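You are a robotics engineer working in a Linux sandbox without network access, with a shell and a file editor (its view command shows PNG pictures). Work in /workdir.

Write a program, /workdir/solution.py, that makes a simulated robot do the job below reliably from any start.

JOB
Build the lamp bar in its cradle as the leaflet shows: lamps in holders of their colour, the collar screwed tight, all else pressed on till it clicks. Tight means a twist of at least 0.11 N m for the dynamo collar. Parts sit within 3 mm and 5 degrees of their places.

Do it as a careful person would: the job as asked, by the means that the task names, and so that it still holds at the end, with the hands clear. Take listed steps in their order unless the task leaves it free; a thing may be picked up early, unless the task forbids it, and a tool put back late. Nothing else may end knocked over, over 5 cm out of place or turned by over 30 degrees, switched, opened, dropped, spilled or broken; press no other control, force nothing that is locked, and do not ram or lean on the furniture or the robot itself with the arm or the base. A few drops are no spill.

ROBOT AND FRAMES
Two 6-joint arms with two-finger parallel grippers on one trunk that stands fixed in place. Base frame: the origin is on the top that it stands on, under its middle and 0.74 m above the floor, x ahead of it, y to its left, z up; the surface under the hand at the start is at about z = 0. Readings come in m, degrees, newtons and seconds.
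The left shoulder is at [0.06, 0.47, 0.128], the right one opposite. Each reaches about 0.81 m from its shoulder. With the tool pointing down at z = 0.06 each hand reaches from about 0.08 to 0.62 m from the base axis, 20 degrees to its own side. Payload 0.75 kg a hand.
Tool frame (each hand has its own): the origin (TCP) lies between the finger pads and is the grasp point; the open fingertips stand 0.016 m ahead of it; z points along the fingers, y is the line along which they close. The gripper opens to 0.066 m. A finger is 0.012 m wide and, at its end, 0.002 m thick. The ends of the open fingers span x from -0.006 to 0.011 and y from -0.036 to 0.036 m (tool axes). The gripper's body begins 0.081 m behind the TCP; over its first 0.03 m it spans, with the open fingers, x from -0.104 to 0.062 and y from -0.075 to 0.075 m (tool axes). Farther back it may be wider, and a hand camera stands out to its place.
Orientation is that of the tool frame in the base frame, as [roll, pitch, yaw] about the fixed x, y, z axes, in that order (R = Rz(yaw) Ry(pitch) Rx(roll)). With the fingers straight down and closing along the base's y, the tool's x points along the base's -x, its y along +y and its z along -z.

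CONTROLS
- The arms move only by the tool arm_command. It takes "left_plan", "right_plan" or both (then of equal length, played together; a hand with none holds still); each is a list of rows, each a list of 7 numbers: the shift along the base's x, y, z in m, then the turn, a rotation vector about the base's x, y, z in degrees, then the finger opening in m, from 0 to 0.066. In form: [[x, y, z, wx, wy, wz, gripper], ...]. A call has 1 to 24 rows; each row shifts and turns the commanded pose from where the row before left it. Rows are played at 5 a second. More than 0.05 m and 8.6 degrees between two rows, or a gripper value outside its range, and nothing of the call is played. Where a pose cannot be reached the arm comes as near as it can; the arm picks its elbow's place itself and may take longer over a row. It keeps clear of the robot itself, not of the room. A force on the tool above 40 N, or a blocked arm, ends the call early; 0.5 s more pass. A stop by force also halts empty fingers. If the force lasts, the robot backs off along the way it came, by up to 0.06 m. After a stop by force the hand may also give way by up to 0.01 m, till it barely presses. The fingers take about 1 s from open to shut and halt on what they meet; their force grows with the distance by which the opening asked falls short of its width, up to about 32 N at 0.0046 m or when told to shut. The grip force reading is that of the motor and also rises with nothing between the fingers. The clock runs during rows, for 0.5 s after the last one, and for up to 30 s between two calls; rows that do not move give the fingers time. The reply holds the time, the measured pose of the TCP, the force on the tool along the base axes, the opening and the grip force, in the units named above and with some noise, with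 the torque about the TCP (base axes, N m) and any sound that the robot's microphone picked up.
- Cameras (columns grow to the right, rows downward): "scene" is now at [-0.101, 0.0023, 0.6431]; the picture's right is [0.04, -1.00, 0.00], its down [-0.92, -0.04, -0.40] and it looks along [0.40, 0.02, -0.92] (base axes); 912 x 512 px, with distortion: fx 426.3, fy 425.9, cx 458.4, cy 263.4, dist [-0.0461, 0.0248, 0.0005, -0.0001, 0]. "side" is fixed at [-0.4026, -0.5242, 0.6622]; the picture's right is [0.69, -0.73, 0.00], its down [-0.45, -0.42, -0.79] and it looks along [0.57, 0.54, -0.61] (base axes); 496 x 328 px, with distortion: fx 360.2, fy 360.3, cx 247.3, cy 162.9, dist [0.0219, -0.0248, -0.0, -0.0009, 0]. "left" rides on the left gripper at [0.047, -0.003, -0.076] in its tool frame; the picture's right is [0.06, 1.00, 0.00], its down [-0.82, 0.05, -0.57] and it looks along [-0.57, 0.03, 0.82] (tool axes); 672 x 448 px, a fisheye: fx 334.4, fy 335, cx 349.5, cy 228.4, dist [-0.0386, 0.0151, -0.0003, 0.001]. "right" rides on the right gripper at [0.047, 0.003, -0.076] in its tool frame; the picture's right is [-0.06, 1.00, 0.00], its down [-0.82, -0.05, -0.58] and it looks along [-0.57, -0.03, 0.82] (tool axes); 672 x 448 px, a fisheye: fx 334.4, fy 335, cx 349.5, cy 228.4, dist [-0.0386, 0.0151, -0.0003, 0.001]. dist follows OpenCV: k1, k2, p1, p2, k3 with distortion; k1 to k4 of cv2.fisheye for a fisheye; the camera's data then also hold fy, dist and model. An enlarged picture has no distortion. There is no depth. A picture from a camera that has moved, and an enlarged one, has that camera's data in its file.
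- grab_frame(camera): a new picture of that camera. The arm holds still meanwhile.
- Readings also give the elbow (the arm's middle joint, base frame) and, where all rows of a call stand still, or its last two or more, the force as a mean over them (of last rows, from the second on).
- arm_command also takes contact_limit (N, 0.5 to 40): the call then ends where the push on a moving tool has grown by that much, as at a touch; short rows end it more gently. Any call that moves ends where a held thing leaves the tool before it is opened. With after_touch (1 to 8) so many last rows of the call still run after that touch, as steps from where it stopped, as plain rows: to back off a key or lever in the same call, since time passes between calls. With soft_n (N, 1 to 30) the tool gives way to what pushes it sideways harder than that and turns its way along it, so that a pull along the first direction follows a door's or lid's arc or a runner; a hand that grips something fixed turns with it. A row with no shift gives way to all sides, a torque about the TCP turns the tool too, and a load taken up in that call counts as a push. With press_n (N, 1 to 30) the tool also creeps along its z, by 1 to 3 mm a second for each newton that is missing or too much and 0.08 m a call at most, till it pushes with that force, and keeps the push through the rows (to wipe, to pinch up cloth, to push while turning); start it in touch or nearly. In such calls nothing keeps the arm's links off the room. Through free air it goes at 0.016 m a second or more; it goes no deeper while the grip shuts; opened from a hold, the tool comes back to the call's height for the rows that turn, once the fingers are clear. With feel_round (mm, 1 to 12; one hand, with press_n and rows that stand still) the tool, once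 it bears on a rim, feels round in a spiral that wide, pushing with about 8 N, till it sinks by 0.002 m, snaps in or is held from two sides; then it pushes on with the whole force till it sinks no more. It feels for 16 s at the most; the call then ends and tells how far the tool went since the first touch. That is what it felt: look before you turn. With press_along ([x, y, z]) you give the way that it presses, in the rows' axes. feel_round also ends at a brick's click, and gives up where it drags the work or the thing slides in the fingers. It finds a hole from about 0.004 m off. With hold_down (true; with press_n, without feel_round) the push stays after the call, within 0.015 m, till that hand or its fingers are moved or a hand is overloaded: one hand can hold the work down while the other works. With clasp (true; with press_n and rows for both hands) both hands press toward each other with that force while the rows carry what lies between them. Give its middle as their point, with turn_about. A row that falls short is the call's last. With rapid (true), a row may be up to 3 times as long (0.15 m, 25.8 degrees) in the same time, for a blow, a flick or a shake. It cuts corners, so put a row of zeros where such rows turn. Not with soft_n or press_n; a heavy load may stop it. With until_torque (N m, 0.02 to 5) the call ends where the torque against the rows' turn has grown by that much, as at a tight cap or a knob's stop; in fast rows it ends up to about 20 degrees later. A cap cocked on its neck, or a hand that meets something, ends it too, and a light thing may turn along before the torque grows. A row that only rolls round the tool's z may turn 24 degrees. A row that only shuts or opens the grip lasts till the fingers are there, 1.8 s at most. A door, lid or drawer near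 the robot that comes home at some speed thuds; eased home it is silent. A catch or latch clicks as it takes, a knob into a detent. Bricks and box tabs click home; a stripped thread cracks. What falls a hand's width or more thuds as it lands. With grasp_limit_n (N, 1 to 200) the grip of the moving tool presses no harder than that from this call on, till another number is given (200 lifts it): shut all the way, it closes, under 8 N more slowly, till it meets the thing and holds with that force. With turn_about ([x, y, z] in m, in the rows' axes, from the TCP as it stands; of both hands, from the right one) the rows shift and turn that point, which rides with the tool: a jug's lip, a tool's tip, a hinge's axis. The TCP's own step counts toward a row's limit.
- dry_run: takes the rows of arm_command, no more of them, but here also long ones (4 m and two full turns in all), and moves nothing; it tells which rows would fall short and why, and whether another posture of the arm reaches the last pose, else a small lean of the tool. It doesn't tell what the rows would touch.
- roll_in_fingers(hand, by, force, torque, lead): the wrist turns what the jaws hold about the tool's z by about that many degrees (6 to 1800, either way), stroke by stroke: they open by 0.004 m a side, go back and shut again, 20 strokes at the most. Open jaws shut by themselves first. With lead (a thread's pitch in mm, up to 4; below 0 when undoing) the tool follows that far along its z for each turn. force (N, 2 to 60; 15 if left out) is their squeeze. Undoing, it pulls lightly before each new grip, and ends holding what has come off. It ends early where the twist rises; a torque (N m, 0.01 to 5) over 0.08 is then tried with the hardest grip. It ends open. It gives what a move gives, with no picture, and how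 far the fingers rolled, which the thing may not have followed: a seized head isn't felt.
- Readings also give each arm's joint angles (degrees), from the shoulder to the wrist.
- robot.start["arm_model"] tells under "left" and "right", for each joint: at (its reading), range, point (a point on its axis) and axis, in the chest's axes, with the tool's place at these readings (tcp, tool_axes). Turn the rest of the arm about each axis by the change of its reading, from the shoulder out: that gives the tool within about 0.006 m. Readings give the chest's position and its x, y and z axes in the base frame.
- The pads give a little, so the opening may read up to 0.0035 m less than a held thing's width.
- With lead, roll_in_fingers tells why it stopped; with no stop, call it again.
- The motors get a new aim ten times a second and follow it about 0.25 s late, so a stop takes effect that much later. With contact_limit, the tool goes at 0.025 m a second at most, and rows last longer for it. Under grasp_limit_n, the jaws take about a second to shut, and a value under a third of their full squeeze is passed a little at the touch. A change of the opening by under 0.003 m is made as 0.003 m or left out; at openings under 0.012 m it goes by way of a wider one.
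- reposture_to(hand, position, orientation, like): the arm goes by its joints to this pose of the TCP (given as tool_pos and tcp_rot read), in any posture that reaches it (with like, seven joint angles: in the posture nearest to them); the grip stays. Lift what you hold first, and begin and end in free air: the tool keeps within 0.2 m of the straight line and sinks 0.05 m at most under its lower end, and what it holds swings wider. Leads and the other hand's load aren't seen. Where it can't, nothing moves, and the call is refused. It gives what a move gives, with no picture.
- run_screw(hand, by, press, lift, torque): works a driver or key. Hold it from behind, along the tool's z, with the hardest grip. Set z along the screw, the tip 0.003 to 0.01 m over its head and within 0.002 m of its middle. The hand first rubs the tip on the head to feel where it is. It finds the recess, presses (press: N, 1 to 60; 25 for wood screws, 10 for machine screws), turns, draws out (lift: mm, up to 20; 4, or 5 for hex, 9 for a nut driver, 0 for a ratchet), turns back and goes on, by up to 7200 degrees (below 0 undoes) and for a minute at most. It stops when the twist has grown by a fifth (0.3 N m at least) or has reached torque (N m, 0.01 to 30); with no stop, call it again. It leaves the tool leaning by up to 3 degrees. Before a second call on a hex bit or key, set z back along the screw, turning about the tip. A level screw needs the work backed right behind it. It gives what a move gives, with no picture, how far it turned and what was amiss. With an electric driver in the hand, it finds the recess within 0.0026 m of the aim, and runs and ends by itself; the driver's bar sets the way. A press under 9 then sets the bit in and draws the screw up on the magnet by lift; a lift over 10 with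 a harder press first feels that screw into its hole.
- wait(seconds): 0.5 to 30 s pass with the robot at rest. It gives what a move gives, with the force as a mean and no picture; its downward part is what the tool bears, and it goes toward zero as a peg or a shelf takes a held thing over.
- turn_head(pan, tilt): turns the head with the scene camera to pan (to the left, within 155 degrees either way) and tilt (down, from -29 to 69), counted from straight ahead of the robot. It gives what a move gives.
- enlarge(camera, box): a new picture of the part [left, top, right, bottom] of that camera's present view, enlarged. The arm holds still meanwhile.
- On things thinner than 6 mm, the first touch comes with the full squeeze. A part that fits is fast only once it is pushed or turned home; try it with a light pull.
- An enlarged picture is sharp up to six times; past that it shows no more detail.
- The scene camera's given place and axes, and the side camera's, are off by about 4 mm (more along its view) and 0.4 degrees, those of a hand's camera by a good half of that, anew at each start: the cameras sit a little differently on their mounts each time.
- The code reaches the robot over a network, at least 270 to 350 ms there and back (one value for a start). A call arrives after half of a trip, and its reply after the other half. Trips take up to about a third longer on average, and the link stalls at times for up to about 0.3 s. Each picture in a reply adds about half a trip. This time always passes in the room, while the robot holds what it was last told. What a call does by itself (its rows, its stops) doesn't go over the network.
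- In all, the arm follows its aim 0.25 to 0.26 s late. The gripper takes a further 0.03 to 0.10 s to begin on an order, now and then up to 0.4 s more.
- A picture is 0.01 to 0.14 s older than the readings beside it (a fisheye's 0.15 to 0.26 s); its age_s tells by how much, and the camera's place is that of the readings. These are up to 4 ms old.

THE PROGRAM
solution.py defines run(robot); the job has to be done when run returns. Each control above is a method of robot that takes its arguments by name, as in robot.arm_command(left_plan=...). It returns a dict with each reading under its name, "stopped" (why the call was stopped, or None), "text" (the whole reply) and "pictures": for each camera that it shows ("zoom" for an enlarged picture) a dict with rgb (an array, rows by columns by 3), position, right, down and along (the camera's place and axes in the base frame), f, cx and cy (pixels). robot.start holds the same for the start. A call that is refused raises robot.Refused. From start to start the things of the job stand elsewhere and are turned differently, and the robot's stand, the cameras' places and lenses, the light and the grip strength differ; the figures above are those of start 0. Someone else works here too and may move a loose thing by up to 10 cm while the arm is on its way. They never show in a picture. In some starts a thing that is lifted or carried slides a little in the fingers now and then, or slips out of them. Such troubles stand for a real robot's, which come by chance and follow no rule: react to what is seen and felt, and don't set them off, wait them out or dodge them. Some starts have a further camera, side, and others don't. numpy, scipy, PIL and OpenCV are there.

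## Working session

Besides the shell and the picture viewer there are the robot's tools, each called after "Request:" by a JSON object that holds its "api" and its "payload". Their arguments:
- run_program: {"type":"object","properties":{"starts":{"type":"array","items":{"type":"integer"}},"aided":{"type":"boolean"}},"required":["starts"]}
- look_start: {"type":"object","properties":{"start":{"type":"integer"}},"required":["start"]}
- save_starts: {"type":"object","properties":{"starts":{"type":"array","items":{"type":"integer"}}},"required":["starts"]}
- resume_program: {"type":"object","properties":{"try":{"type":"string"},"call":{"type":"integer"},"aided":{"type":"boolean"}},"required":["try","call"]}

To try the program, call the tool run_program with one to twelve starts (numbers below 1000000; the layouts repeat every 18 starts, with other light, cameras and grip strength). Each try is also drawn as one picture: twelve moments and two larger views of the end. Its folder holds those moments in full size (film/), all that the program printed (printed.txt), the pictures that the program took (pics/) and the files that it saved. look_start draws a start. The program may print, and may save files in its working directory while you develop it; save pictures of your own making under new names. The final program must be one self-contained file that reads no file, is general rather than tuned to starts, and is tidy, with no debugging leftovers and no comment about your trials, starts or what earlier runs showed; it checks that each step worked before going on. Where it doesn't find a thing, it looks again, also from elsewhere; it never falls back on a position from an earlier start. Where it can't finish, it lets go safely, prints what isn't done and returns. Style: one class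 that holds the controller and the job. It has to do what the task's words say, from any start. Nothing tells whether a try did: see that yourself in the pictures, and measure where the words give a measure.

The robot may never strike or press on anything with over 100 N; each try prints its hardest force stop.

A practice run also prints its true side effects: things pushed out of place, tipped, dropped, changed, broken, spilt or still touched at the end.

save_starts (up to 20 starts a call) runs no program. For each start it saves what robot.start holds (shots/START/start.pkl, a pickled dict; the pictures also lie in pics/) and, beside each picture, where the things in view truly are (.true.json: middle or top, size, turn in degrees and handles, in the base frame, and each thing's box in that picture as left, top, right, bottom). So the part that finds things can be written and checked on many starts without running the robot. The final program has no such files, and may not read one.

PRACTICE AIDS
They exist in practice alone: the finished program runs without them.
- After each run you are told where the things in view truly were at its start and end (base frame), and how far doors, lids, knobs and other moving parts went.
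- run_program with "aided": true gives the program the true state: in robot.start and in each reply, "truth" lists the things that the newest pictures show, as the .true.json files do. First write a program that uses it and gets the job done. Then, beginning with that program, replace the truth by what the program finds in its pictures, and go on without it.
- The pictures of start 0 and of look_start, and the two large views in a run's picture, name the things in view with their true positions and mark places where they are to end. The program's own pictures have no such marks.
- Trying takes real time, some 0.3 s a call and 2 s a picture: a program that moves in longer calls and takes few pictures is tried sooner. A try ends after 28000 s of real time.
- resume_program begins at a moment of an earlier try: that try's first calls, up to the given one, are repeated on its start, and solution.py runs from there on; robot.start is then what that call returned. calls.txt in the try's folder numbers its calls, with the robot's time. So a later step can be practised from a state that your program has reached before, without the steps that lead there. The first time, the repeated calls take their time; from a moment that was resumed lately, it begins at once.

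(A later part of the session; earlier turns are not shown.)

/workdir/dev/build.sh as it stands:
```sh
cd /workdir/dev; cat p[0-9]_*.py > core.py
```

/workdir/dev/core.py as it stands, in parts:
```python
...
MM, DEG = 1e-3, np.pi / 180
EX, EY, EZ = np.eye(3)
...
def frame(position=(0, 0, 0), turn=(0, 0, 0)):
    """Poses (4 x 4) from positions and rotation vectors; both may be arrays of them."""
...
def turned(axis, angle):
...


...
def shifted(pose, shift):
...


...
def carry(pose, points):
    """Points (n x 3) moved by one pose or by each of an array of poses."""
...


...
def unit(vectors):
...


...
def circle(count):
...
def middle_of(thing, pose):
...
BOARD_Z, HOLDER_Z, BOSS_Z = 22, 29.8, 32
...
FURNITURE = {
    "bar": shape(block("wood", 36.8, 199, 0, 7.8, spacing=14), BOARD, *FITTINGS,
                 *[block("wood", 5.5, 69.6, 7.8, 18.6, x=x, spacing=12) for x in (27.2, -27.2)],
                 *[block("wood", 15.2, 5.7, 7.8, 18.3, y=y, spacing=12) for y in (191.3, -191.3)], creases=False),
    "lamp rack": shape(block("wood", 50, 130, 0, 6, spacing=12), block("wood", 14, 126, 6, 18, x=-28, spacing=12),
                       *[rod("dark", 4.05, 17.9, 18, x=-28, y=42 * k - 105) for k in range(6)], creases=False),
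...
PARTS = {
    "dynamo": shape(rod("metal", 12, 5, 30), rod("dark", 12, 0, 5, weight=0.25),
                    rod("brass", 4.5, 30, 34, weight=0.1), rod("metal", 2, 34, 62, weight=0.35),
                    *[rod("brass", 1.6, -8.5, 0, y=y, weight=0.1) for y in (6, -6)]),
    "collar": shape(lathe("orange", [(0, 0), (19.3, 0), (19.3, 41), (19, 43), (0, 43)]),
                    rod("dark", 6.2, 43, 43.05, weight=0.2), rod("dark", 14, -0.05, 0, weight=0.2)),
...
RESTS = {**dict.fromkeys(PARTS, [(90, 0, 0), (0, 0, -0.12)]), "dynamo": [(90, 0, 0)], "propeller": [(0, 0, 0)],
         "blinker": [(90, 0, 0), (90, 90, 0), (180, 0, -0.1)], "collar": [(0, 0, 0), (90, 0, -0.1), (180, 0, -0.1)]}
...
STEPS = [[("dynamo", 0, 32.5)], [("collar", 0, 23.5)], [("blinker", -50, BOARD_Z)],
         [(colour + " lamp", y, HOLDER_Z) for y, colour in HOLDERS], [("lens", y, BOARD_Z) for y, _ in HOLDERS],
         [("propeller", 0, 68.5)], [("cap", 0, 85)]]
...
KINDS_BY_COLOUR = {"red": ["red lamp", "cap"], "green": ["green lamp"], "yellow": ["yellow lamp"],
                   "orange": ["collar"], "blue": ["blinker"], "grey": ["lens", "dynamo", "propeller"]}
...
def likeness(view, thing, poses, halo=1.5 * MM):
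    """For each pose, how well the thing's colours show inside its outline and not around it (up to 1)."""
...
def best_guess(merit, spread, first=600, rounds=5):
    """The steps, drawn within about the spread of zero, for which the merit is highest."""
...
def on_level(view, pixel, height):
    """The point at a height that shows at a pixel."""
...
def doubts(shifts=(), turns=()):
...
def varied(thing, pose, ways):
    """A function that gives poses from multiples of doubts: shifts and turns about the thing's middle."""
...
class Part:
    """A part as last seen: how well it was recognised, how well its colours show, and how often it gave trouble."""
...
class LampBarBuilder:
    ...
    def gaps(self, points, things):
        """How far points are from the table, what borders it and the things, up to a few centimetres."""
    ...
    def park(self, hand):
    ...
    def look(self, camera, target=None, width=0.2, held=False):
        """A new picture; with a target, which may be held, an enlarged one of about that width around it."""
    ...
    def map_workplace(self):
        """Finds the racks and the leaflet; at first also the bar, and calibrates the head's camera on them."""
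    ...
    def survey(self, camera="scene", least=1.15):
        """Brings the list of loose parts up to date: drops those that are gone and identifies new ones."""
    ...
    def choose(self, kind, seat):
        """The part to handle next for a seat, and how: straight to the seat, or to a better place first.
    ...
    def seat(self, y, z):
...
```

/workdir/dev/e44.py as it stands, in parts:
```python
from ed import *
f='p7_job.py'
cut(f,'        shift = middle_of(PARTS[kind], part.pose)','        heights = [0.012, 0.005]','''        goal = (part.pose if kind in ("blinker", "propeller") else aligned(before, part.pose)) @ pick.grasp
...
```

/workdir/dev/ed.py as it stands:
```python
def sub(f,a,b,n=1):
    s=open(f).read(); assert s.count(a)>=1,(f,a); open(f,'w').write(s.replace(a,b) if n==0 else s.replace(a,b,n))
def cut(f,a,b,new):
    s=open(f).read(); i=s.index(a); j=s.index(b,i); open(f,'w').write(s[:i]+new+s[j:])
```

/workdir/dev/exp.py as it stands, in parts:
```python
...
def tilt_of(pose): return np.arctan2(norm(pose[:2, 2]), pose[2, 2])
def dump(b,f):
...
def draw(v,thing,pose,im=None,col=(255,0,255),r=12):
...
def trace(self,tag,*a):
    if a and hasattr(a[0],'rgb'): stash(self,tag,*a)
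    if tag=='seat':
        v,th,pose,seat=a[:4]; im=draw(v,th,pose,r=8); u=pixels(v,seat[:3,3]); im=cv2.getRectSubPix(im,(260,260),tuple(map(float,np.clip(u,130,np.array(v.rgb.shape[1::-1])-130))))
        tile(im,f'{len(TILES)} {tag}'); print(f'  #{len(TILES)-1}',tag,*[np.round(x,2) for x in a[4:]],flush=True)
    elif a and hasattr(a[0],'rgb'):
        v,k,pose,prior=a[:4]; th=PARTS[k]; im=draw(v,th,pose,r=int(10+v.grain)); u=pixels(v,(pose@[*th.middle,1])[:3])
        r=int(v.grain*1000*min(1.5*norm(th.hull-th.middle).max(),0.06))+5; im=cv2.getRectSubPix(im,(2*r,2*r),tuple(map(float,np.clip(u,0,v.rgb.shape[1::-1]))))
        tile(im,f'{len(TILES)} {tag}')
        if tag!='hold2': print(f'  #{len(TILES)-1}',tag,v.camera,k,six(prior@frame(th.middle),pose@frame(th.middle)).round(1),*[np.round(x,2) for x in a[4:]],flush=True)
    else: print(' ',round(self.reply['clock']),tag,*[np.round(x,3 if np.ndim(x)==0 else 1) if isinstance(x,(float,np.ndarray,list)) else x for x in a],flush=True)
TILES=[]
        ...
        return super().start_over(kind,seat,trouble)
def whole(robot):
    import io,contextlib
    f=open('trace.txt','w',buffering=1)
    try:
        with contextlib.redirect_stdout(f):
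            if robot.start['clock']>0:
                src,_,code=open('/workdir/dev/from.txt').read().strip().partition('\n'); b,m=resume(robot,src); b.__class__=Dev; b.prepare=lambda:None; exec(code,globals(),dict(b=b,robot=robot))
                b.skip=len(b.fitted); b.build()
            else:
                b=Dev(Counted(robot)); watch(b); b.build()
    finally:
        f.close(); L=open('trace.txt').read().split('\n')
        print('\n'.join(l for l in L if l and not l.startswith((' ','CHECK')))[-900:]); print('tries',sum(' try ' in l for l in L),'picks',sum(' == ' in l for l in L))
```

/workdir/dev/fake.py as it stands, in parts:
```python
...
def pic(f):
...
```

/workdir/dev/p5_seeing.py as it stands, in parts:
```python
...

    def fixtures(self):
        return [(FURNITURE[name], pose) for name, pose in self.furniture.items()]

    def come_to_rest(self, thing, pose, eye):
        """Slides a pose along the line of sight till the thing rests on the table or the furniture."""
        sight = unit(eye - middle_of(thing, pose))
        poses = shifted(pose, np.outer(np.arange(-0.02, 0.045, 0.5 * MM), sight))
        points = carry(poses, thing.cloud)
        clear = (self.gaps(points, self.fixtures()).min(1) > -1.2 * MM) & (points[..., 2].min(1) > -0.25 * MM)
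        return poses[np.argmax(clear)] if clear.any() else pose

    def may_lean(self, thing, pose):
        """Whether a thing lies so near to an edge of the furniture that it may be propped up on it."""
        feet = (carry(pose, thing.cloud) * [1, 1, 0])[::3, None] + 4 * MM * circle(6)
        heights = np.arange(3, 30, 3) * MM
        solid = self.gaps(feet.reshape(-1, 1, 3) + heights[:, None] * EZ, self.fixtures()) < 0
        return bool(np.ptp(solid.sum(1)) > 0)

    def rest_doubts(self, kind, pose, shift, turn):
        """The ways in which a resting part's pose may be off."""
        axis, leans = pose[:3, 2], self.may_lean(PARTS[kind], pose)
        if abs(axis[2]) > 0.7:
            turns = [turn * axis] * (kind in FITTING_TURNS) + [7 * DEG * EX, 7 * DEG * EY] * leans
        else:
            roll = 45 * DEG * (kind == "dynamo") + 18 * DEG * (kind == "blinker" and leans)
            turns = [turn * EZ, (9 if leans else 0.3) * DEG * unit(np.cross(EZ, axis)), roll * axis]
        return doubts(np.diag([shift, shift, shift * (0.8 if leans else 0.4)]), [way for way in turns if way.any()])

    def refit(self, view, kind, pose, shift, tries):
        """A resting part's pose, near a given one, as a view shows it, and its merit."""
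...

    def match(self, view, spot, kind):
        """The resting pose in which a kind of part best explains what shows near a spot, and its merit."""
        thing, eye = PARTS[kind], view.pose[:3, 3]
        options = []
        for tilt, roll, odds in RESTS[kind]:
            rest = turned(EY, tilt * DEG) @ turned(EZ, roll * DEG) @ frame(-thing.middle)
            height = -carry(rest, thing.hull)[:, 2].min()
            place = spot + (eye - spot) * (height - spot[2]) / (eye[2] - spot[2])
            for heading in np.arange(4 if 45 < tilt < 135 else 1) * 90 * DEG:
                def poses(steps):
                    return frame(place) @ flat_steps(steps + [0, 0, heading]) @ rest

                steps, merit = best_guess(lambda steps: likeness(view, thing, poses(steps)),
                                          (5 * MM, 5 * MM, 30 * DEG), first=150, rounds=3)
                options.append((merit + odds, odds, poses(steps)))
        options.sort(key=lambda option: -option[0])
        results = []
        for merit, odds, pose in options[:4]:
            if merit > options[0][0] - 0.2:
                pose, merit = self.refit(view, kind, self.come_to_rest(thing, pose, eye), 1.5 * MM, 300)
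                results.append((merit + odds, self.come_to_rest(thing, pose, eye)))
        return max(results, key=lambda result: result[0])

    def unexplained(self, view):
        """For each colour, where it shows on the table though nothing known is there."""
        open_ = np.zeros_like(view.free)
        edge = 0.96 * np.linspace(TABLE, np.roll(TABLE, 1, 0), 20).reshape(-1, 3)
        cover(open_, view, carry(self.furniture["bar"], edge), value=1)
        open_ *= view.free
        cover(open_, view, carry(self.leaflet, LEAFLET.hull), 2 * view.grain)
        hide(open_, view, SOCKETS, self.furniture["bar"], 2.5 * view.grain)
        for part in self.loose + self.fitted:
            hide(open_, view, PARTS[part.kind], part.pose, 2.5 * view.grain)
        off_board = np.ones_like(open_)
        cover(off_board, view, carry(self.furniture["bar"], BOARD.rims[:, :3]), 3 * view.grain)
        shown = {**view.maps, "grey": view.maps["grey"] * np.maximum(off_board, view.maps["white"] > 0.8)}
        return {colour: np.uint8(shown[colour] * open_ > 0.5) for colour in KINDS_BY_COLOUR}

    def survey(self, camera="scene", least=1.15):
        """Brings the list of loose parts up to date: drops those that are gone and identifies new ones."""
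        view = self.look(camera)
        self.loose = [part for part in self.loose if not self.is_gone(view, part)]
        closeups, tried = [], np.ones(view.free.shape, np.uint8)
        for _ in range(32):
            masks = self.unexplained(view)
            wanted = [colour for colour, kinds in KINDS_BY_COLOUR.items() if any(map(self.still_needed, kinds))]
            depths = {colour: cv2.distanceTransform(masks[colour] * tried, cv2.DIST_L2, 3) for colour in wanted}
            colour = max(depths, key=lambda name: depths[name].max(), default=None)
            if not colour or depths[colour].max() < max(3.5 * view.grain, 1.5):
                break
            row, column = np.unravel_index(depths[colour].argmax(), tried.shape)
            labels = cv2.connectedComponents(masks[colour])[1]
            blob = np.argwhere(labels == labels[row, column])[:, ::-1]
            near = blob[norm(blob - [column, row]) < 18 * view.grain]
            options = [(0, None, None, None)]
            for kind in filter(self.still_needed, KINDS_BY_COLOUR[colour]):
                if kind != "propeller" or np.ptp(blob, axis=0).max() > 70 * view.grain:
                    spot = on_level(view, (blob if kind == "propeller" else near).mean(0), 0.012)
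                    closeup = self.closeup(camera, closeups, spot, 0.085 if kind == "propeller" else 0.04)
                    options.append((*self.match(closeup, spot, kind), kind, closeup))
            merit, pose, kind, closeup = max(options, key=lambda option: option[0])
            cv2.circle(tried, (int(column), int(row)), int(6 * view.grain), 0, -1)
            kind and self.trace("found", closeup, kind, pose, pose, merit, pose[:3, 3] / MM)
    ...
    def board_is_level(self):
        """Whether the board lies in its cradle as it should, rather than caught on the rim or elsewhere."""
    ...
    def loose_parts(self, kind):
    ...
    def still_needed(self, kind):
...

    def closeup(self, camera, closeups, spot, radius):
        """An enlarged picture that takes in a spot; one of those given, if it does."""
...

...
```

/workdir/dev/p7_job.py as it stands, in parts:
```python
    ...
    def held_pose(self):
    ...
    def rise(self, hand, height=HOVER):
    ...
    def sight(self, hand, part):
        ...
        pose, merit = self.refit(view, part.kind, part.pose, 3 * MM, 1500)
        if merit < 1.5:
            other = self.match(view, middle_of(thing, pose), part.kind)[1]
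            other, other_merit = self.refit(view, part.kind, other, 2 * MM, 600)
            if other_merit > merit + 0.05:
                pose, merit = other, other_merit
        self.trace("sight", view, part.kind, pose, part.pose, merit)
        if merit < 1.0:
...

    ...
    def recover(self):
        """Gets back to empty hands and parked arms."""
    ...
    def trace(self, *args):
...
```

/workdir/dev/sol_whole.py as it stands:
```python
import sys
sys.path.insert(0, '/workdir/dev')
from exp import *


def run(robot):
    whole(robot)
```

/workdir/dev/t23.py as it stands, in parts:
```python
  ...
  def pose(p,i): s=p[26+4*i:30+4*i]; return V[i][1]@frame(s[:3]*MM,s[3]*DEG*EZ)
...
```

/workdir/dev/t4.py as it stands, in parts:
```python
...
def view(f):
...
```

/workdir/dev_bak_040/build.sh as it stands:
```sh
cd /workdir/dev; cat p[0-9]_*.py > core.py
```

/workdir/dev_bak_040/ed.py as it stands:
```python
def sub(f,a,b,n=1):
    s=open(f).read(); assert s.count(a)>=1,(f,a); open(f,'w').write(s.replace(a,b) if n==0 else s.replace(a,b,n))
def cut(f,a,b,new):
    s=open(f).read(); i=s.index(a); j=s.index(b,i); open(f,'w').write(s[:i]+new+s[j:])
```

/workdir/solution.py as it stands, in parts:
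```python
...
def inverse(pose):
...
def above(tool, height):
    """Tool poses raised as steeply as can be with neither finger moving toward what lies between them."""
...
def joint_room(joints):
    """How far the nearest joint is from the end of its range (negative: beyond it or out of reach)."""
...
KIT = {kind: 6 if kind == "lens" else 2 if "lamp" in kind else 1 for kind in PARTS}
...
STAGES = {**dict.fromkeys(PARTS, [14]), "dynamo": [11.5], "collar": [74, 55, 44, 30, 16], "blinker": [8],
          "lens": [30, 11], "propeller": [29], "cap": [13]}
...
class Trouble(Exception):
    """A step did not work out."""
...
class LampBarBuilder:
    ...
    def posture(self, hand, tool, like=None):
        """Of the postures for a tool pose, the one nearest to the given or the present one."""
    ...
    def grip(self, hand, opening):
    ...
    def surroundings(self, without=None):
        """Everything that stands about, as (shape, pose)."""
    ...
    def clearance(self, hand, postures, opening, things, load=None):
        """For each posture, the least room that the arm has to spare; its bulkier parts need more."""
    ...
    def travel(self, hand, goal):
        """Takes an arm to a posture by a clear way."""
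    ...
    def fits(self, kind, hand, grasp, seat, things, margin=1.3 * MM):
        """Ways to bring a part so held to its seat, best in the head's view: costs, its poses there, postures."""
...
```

```bash
cd /workdir/dev; pkill -f t30.py; cat /tmp/g0.txt | tail -5; cat > t33.py <<'E'
from fake import *
import exp
np.set_printoptions(precision=2,suppress=True,linewidth=170)
class Rep(Fake):
    def __init__(s,n,d,wide,tiles):
        super().__init__(n); s.wide=pic(f'{d}/pics/{wide}_scene.png'); s.tiles=[pic(f'{d}/pics/{k}_zoom.png') for k in tiles]
F=Rep(11,'/workdir/runs/045_start101',741,[734,735,736,737,742]); b=LampBarBuilder(F); b.reply=dict(F.start,**F.park,clock=0); F.park['clock']=0
b.map_workplace(); print(b.furniture['bar'][:3,3])
b.fitted=[Part(k,b.seat(y,z)) for k,y,z in sum(STEPS,[])[:15]]
t=time.time(); b.survey(); print(time.time()-t)
for p in b.loose: print(p.kind,p.merit,middle_of(PARTS[p.kind],p.pose)*1000,p.pose[:3,2],np.degrees(exp.tilt_of(p.pose)))
pickle.dump((b.furniture,b.leaflet,b.loose,b.fitted),open('/tmp/l101.pkl','wb'))
E
mkdir -p /tmp/w; cd /tmp/w; OMP_NUM_THREADS=1 PYTHONPATH=/workdir/dev python /workdir/dev/t33.py
```

```text
125 [170.  36.] 80s 
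126 [170. -14.] 120s lenLm21.2
127 [220. -14.] 61s 
128 [220.  36.] 85s 
129 [220. -14.] 105s Traceback (most recent call last):
  File "/workdir/dev/t33.py", line 1, in <module>
    from fake import *
  File "/workdir/dev/fake.py", line 1, in <module>
    from core import *
  File "/workdir/dev/core.py", line 16, in <module>
    import cv2
ModuleNotFoundError: No module named 'cv2'
```

```bash
cd /tmp/w; echo $PYTHONPATH; OMP_NUM_THREADS=1 python /workdir/dev/t33.py
```

```text
  File "/workdir/dev/t33.py", line 8, in <module>
    b.map_workplace(); print(b.furniture['bar'][:3,3])
    ~~~~~~~~~~~~~~~^^
  File "/workdir/dev/core.py", line 1170, in map_workplace
    self.furniture["bar"] = self.find_bar(view)
                            ~~~~~~~~~~~~~^^^^^^
  File "/workdir/dev/core.py", line 1113, in find_bar
    raise Trouble("the bar is not to be seen")
core.Trouble: the bar is not to be seen
```

```bash
cd /workdir/dev; sed -i "s/^b.map_workplace();/b.find_bar=lambda v:frame((0.27,0.037,0)); b.map_workplace();/" t33.py; cd /tmp/w; OMP_NUM_THREADS=1 python /workdir/dev/t33.py
```

```text
[0.27 0.04 0.  ]
  #0 found scene propeller [0. 0. 0. 0. 0. 0.] 0.71 [303.76 -32.71  22.57]
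  #1 found scene propeller [0. 0. 0. 0. 0. 0.] 0.71 [303.76 -32.71  22.57]
  #2 found scene cap [0. 0. 0. 0. 0. 0.] 1.72 [459.35  -8.74   8.89]
  #3 found scene propeller [0. 0. 0. 0. 0. 0.] 0.71 [303.76 -32.71  22.57]
2.5325772762298584
cap 1.7187484605759122 [465.23 -15.11   8.89] [ 0.68 -0.73 -0.  ] 90.02029167460597
```

```bash
cd /workdir/dev; cat > /tmp/e.py <<'E'
import sys; sys.path.insert(0,'/workdir/dev')
from ed import *
cut('p5_seeing.py','    def fixtures(self):','    def rest_doubts(','''    def fixtures(self):
        return [(FURNITURE[name], pose) for name, pose in self.furniture.items()]

    def supports(self):
        """What a loose part may lie on, besides the table."""
        return self.fixtures() + [(PARTS[part.kind], part.pose) for part in self.fitted]

    def come_to_rest(self, thing, pose, eye):
        """Slides a pose along the line of sight till the thing rests on the table or on another support."""
        sight = unit(eye - middle_of(thing, pose))
        poses = shifted(pose, np.outer(np.arange(-0.025, 0.045, 0.5 * MM), sight))
        points = carry(poses, thing.cloud)
        clear = (self.gaps(points, self.supports()).min(1) > -1.2 * MM) & (points[..., 2].min(1) > -0.25 * MM)
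        return poses[np.argmax(clear)] if clear.any() else pose

    def may_lean(self, thing, pose):
        """Whether a thing lies so near to an edge of a support that it may be propped up on it."""
        feet = (carry(pose, thing.cloud) * [1, 1, 0])[::3, None] + 4 * MM * circle(6)
        heights = np.arange(3, 30, 3) * MM
        solid = self.gaps(feet.reshape(-1, 1, 3) + heights[:, None] * EZ, self.supports()) < 0
        return bool(np.ptp(solid.sum(1)) > 0)

''')
cut('p5_seeing.py','    def match(self','    def unexplained(','''    def match(self, view, spot, kind, propped=False):
        """The merit and pose of a kind of part that best explains what shows near a spot.

        The part is taken to rest as it would on a level, or else to be propped up at any slant.
        """
        thing, eye = PARTS[kind], view.pose[:3, 3]
        if propped:
            slants = self.chance.random((24, 3)) * [360, 60 if kind == "propeller" else 180, 360]
            starts = [(*slant, -0.15) for slant in slants]
            ways = doubts((4 * MM + 0.2 * thing.radius) * np.eye(3)[:2], 20 * DEG * np.eye(3))
        else:
            starts = [(90 * k, *rest) for rest in RESTS[kind] for k in range(4 if rest[0] == 90 else 1)]
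            ways = doubts(5 * MM * np.eye(3)[:2], [30 * DEG * EZ])
        options = []
        for heading, tilt, roll, odds in starts:
            rest = turned(EZ, heading * DEG) @ turned(EY, tilt * DEG) @ turned(EZ, roll * DEG) @ frame(-thing.middle)
            height = BOARD_Z * MM if propped else -carry(rest, thing.hull)[:, 2].min()
            posed = varied(thing, shifted(rest, spot + (eye - spot) * (height - spot[2]) / (eye[2] - spot[2])), ways)
            steps, merit = best_guess(lambda steps: likeness(view, thing, posed(steps)), np.ones(len(ways)), 150, 3)
            options.append((merit + odds, odds, posed(steps)))
        options.sort(key=lambda option: -option[0])
        results = []
        for merit, odds, pose in options[:8 if propped else 4]:
            if merit > options[0][0] - 0.2:
                pose, merit = self.refit(view, kind, self.come_to_rest(thing, pose, eye), 1.5 * MM, 300)
                results.append((merit + odds, self.come_to_rest(thing, pose, eye)))
        return max(results, key=lambda result: result[0])

''')
sub('p5_seeing.py','''            options = [(0, None, None, None)]
            for kind in filter(self.still_needed, KINDS_BY_COLOUR[colour]):
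                if kind != "propeller" or np.ptp(blob, axis=0).max() > 70 * view.grain:
                    spot = on_level(view, (blob if kind == "propeller" else near).mean(0), 0.012)
                    closeup = self.closeup(camera, closeups, spot, 0.085 if kind == "propeller" else 0.04)
                    options.append((*self.match(closeup, spot, kind), kind, closeup))
            merit, pose, kind, closeup = max(options, key=lambda option: option[0])
''','''            merit, pose, kind, closeup = 0, None, None, None
            for propped, other in product([False, True], filter(self.still_needed, KINDS_BY_COLOUR[colour])):
                if other == "propeller" and np.ptp(blob, axis=0).max() < (40 if propped else 70) * view.grain:
                    continue
                if propped and (merit > 1.4 or not self.restlessness or not self.is_missing(other)):
                    continue
                spot = on_level(view, (blob if other == "propeller" else near).mean(0), 0.012)
                seen_in = self.closeup(camera, closeups, spot, 0.085 if other == "propeller" else 0.04)
                found = self.match(seen_in, spot, other, propped)
                if found[0] > merit:
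                    (merit, pose), kind, closeup = found, other, seen_in
''')
sub('p5_seeing.py','''    def closeup(self''','''    def is_missing(self, kind):
        return len(self.loose_parts(kind)) < self.still_needed(kind)

    def closeup(self''')
E
python /tmp/e.py; sh build.sh; sed -i "s/^t=time.time(); b.survey()/b.restlessness=.3; t=time.time(); b.survey()/" t33.py; cd /tmp/w; OMP_NUM_THREADS=1 python /workdir/dev/t33.py
```

```text
[0.27 0.04 0.  ]
  #0 found scene propeller [0. 0. 0. 0. 0. 0.] 1.56 [314.07  -4.08  12.25]
  #1 found scene cap [0. 0. 0. 0. 0. 0.] 1.72 [459.35  -8.74   8.89]
5.287717819213867
propeller 1.5635138501960255 [317.76  -4.69  19.33] [ 0.46 -0.08  0.88] 27.877018083988695
cap 1.7187484605759105 [465.23 -15.11   8.89] [ 0.68 -0.73 -0.  ] 90.02029167461026
```

```bash
cd /tmp/w; cat >> /workdir/dev/t33.py <<'E'
p=b.loose_parts('propeller')[0]; v=b.look('scene',p.pose[:3,3],0.22); cv2.imwrite('/tmp/w/o.png',draw(v,PARTS['propeller'],p.pose,r=20)[...,::-1])
print('gap',b.gaps(carry(p.pose,PARTS['propeller'].cloud),b.supports()).min(), carry(p.pose,PARTS['propeller'].cloud)[:,2].min())
t=time.time(); part,pick=b.choose('propeller',b.seat(0,68.5)); print(time.time()-t,pick.hand,pick.cost,pick.rest,(part.pose@pick.grasp)[:3],pick.opening)
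E
OMP_NUM_THREADS=1 python /workdir/dev/t33.py
```

```text
[0.27 0.04 0.  ]
  #0 found scene propeller [0. 0. 0. 0. 0. 0.] 1.56 [314.07  -4.08  12.25]
  #1 found scene cap [0. 0. 0. 0. 0. 0.] 1.72 [459.35  -8.74   8.89]
5.016762018203735
propeller 1.5635138501960255 [317.76  -4.69  19.33] [ 0.46 -0.08  0.88] 27.877018083988695
cap 1.7187484605759105 [465.23 -15.11   8.89] [ 0.68 -0.73 -0.  ] 90.02029167461026
gap -0.00016438620877272207 -0.00016438620877272207
6.0572350025177 left 3.2269532437231923 None [[-0.46  0.84 -0.29  0.32]
 [ 0.87  0.37 -0.32 -0.01]
 [-0.16 -0.4  -0.9   0.03]] 0.034
```

View /tmp/w/o.png

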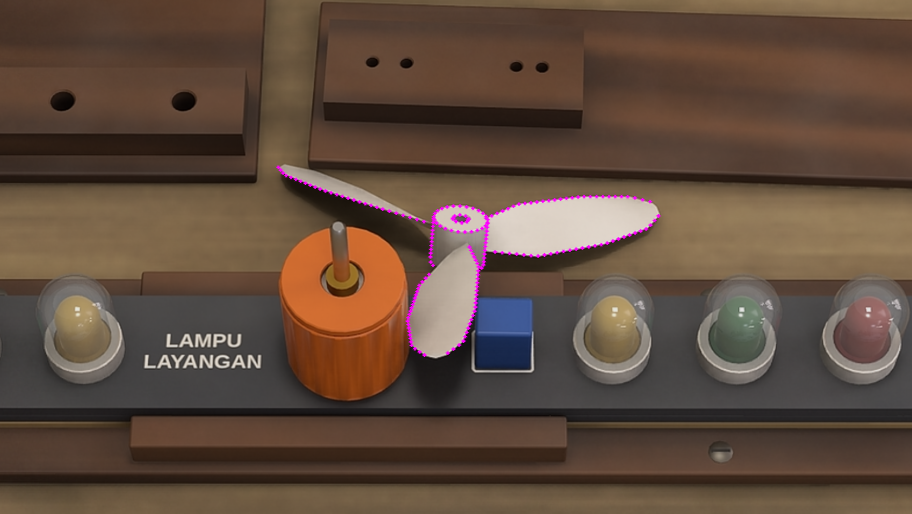

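```bash
cd /workdir/dev; cat > /tmp/e.py <<'E'
import sys; sys.path.insert(0,'/workdir/dev')
from ed import *
sub('p5_seeing.py','''    def survey(self, camera="scene", least=1.15):
        """Brings the list of loose parts up to date: drops those that are gone and identifies new ones."""
''','''    def survey(self, camera="scene", least=1.15, fallen=True):
        """Brings the list of loose parts up to date: drops those that are gone and identifies new ones.

        With fallen, a part that is missing is also looked for at any slant.
        """
''')
sub('p5_seeing.py','''(merit > 1.4 or not self.restlessness or not self.is_missing(other))''','''not (fallen and merit < 1.4 and self.is_missing(other))''')
sub('p7_job.py','''            raise Trouble("the bar is not to be seen")
        self.survey()''','''            raise Trouble("the bar is not to be seen")
        self.survey(fallen=False)''')
sub('p7_job.py','''        if merit < 1.5:
            other = self.match(view, middle_of(thing, pose), part.kind)[1]
            other, other_merit = self.refit(view, part.kind, other, 2 * MM, 600)
            if other_merit > merit + 0.05:
                pose, merit = other, other_merit
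''','''        for propped, enough, gain in (False, 1.5, 0.05), (True, 1.3 * self.may_lean(thing, pose), 0.15):
            if merit < enough:
                other = self.match(view, middle_of(thing, pose), part.kind, propped)[1]
                other, other_merit = self.refit(view, part.kind, other, 2 * MM, 600)
                if other_merit > merit + gain:
                    pose, merit = other, other_merit
''')
E
python /tmp/e.py; sh build.sh; cat >> exp.py <<'E'

class Dropper(Dev):
    """Drops parts on purpose near the end of their way, to practise the recovery."""
    def install(self,kind,seat):
        if getattr(self,'skip',0): self.skip-=1; return
        if not hasattr(self,'luck'): self.luck=np.random.default_rng(int(os.getcwd().split('start')[-1]))
        self.drops=int(self.luck.random()<{'lens':0.4,'propeller':1,'cap':1,'collar':0.7,'blinker':0.7,'dynamo':0.5}.get(kind,0.3))+(kind=='propeller')
        try: super().install(kind,seat)
        except Trouble as t:
            print('GAVE UP',kind,t); self.recover(); self.look('scene',seat[:3,3],0.3)
            if self.held or not self.board_is_level(): raise
            self.fitted.append(Part(kind,seat))
    def bring(self,seat):
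        if self.drops:
            self.drops-=1; held=self.held; h=held.hand; r=self.luck
            c,pl,q=self.fits(held.kind,h,inverse(held.in_hand),seat,self.surroundings(),-MM); i=np.argmin(c)
            if np.isfinite(c[i]):
                hover=above(pl[i]@inverse(held.in_hand),(STAGES[held.kind][0]+11)*MM); load=carry(held.in_hand,PARTS[held.kind].cloud)
                for _ in range(50):
                    off=np.array([r.normal(0,.022),r.normal(0,.04),r.uniform(0,.03)])
                    try: j=self.posture(h,shifted(hover,off),q[i])
                    except Trouble: continue
                    if joint_room(j)>0.03 and self.clearance(h,j[None],0.05,self.surroundings(),load)[0]>0.01:
                        self.travel(h,j); p=self.held_pose()[:3,3]; self.grip(h,held.width+0.012); self.held=None; self.rise(h,0.04)
                        raise Trouble('TEST DROP at %s'%np.round(p*1000))
        return super().bring(seat)
    def survey(self,*a,**k):
        super().survey(*a,**k)
        if self.restlessness: self.trace('missing',[x for x in KIT if self.is_missing(x)])
E
sed -i 's/def whole(robot):/def whole(robot,cls=None):\n    cls=cls or Dev/; s/b.__class__=Dev;/b.__class__=cls;/; s/b=Dev(Counted(robot))/b=cls(Counted(robot))/' exp.py
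python - <<'E'
s=open('/workdir/dev/exp.py').read()
s=s.replace("print('\\n'.join(l for l in L if l and not l.startswith((' ','CHECK')))[-900:])","print('\\n'.join(l for l in L if l and not l.startswith((' ','CHECK')) and 'TEST DROP' not in l)[-700:])")
s=s.replace("isinstance(x,(float,np.ndarray,list)) else x","isinstance(x,(float,np.ndarray,list)) and tag!='missing' else x")
open('/workdir/dev/exp.py','w').write(s)
E
cp ../solution.py /workdir/solution_045.py; sed 's/whole(robot)$/whole(robot,Dropper)/' sol_whole.py > ../solution.py; cat ../solution.py; cd /tmp/w;  OMP_NUM_THREADS=1 python /workdir/dev/t33.py; cd /workdir/dev; OMP_NUM_THREADS=1 python t6.py 3 2>&1 | tail -8
```

```text
import sys
sys.path.insert(0, '/workdir/dev')
from exp import *


def run(robot):
    whole(robot,Dropper)
[0.27 0.04 0.  ]
  #0 found scene propeller [0. 0. 0. 0. 0. 0.] 1.56 [314.07  -4.08  12.25]
  #1 found scene cap [0. 0. 0. 0. 0. 0.] 1.72 [459.35  -8.74   8.89]
7.320101261138916
propeller 1.5635138501960255 [317.76  -4.69  19.33] [ 0.46 -0.08  0.88] 27.877018083988695
cap 1.7187484605759105 [465.23 -15.11   8.89] [ 0.68 -0.73 -0.  ] 90.02029167461026
gap -0.00016438620877272207 -0.00016438620877272207
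7.461929082870483 left 3.2269532437231923 None [[-0.46  0.84 -0.29  0.32]
 [ 0.87  0.37 -0.32 -0.01]
 [-0.16 -0.4  -0.9   0.03]] 0.034
3 count {} pics 20 t 37 shift [-2.  -1.7 -0. ] minmerit 1.31
     red lamp [ 2.8  1.8 -1.1] 90 90 1.66
```

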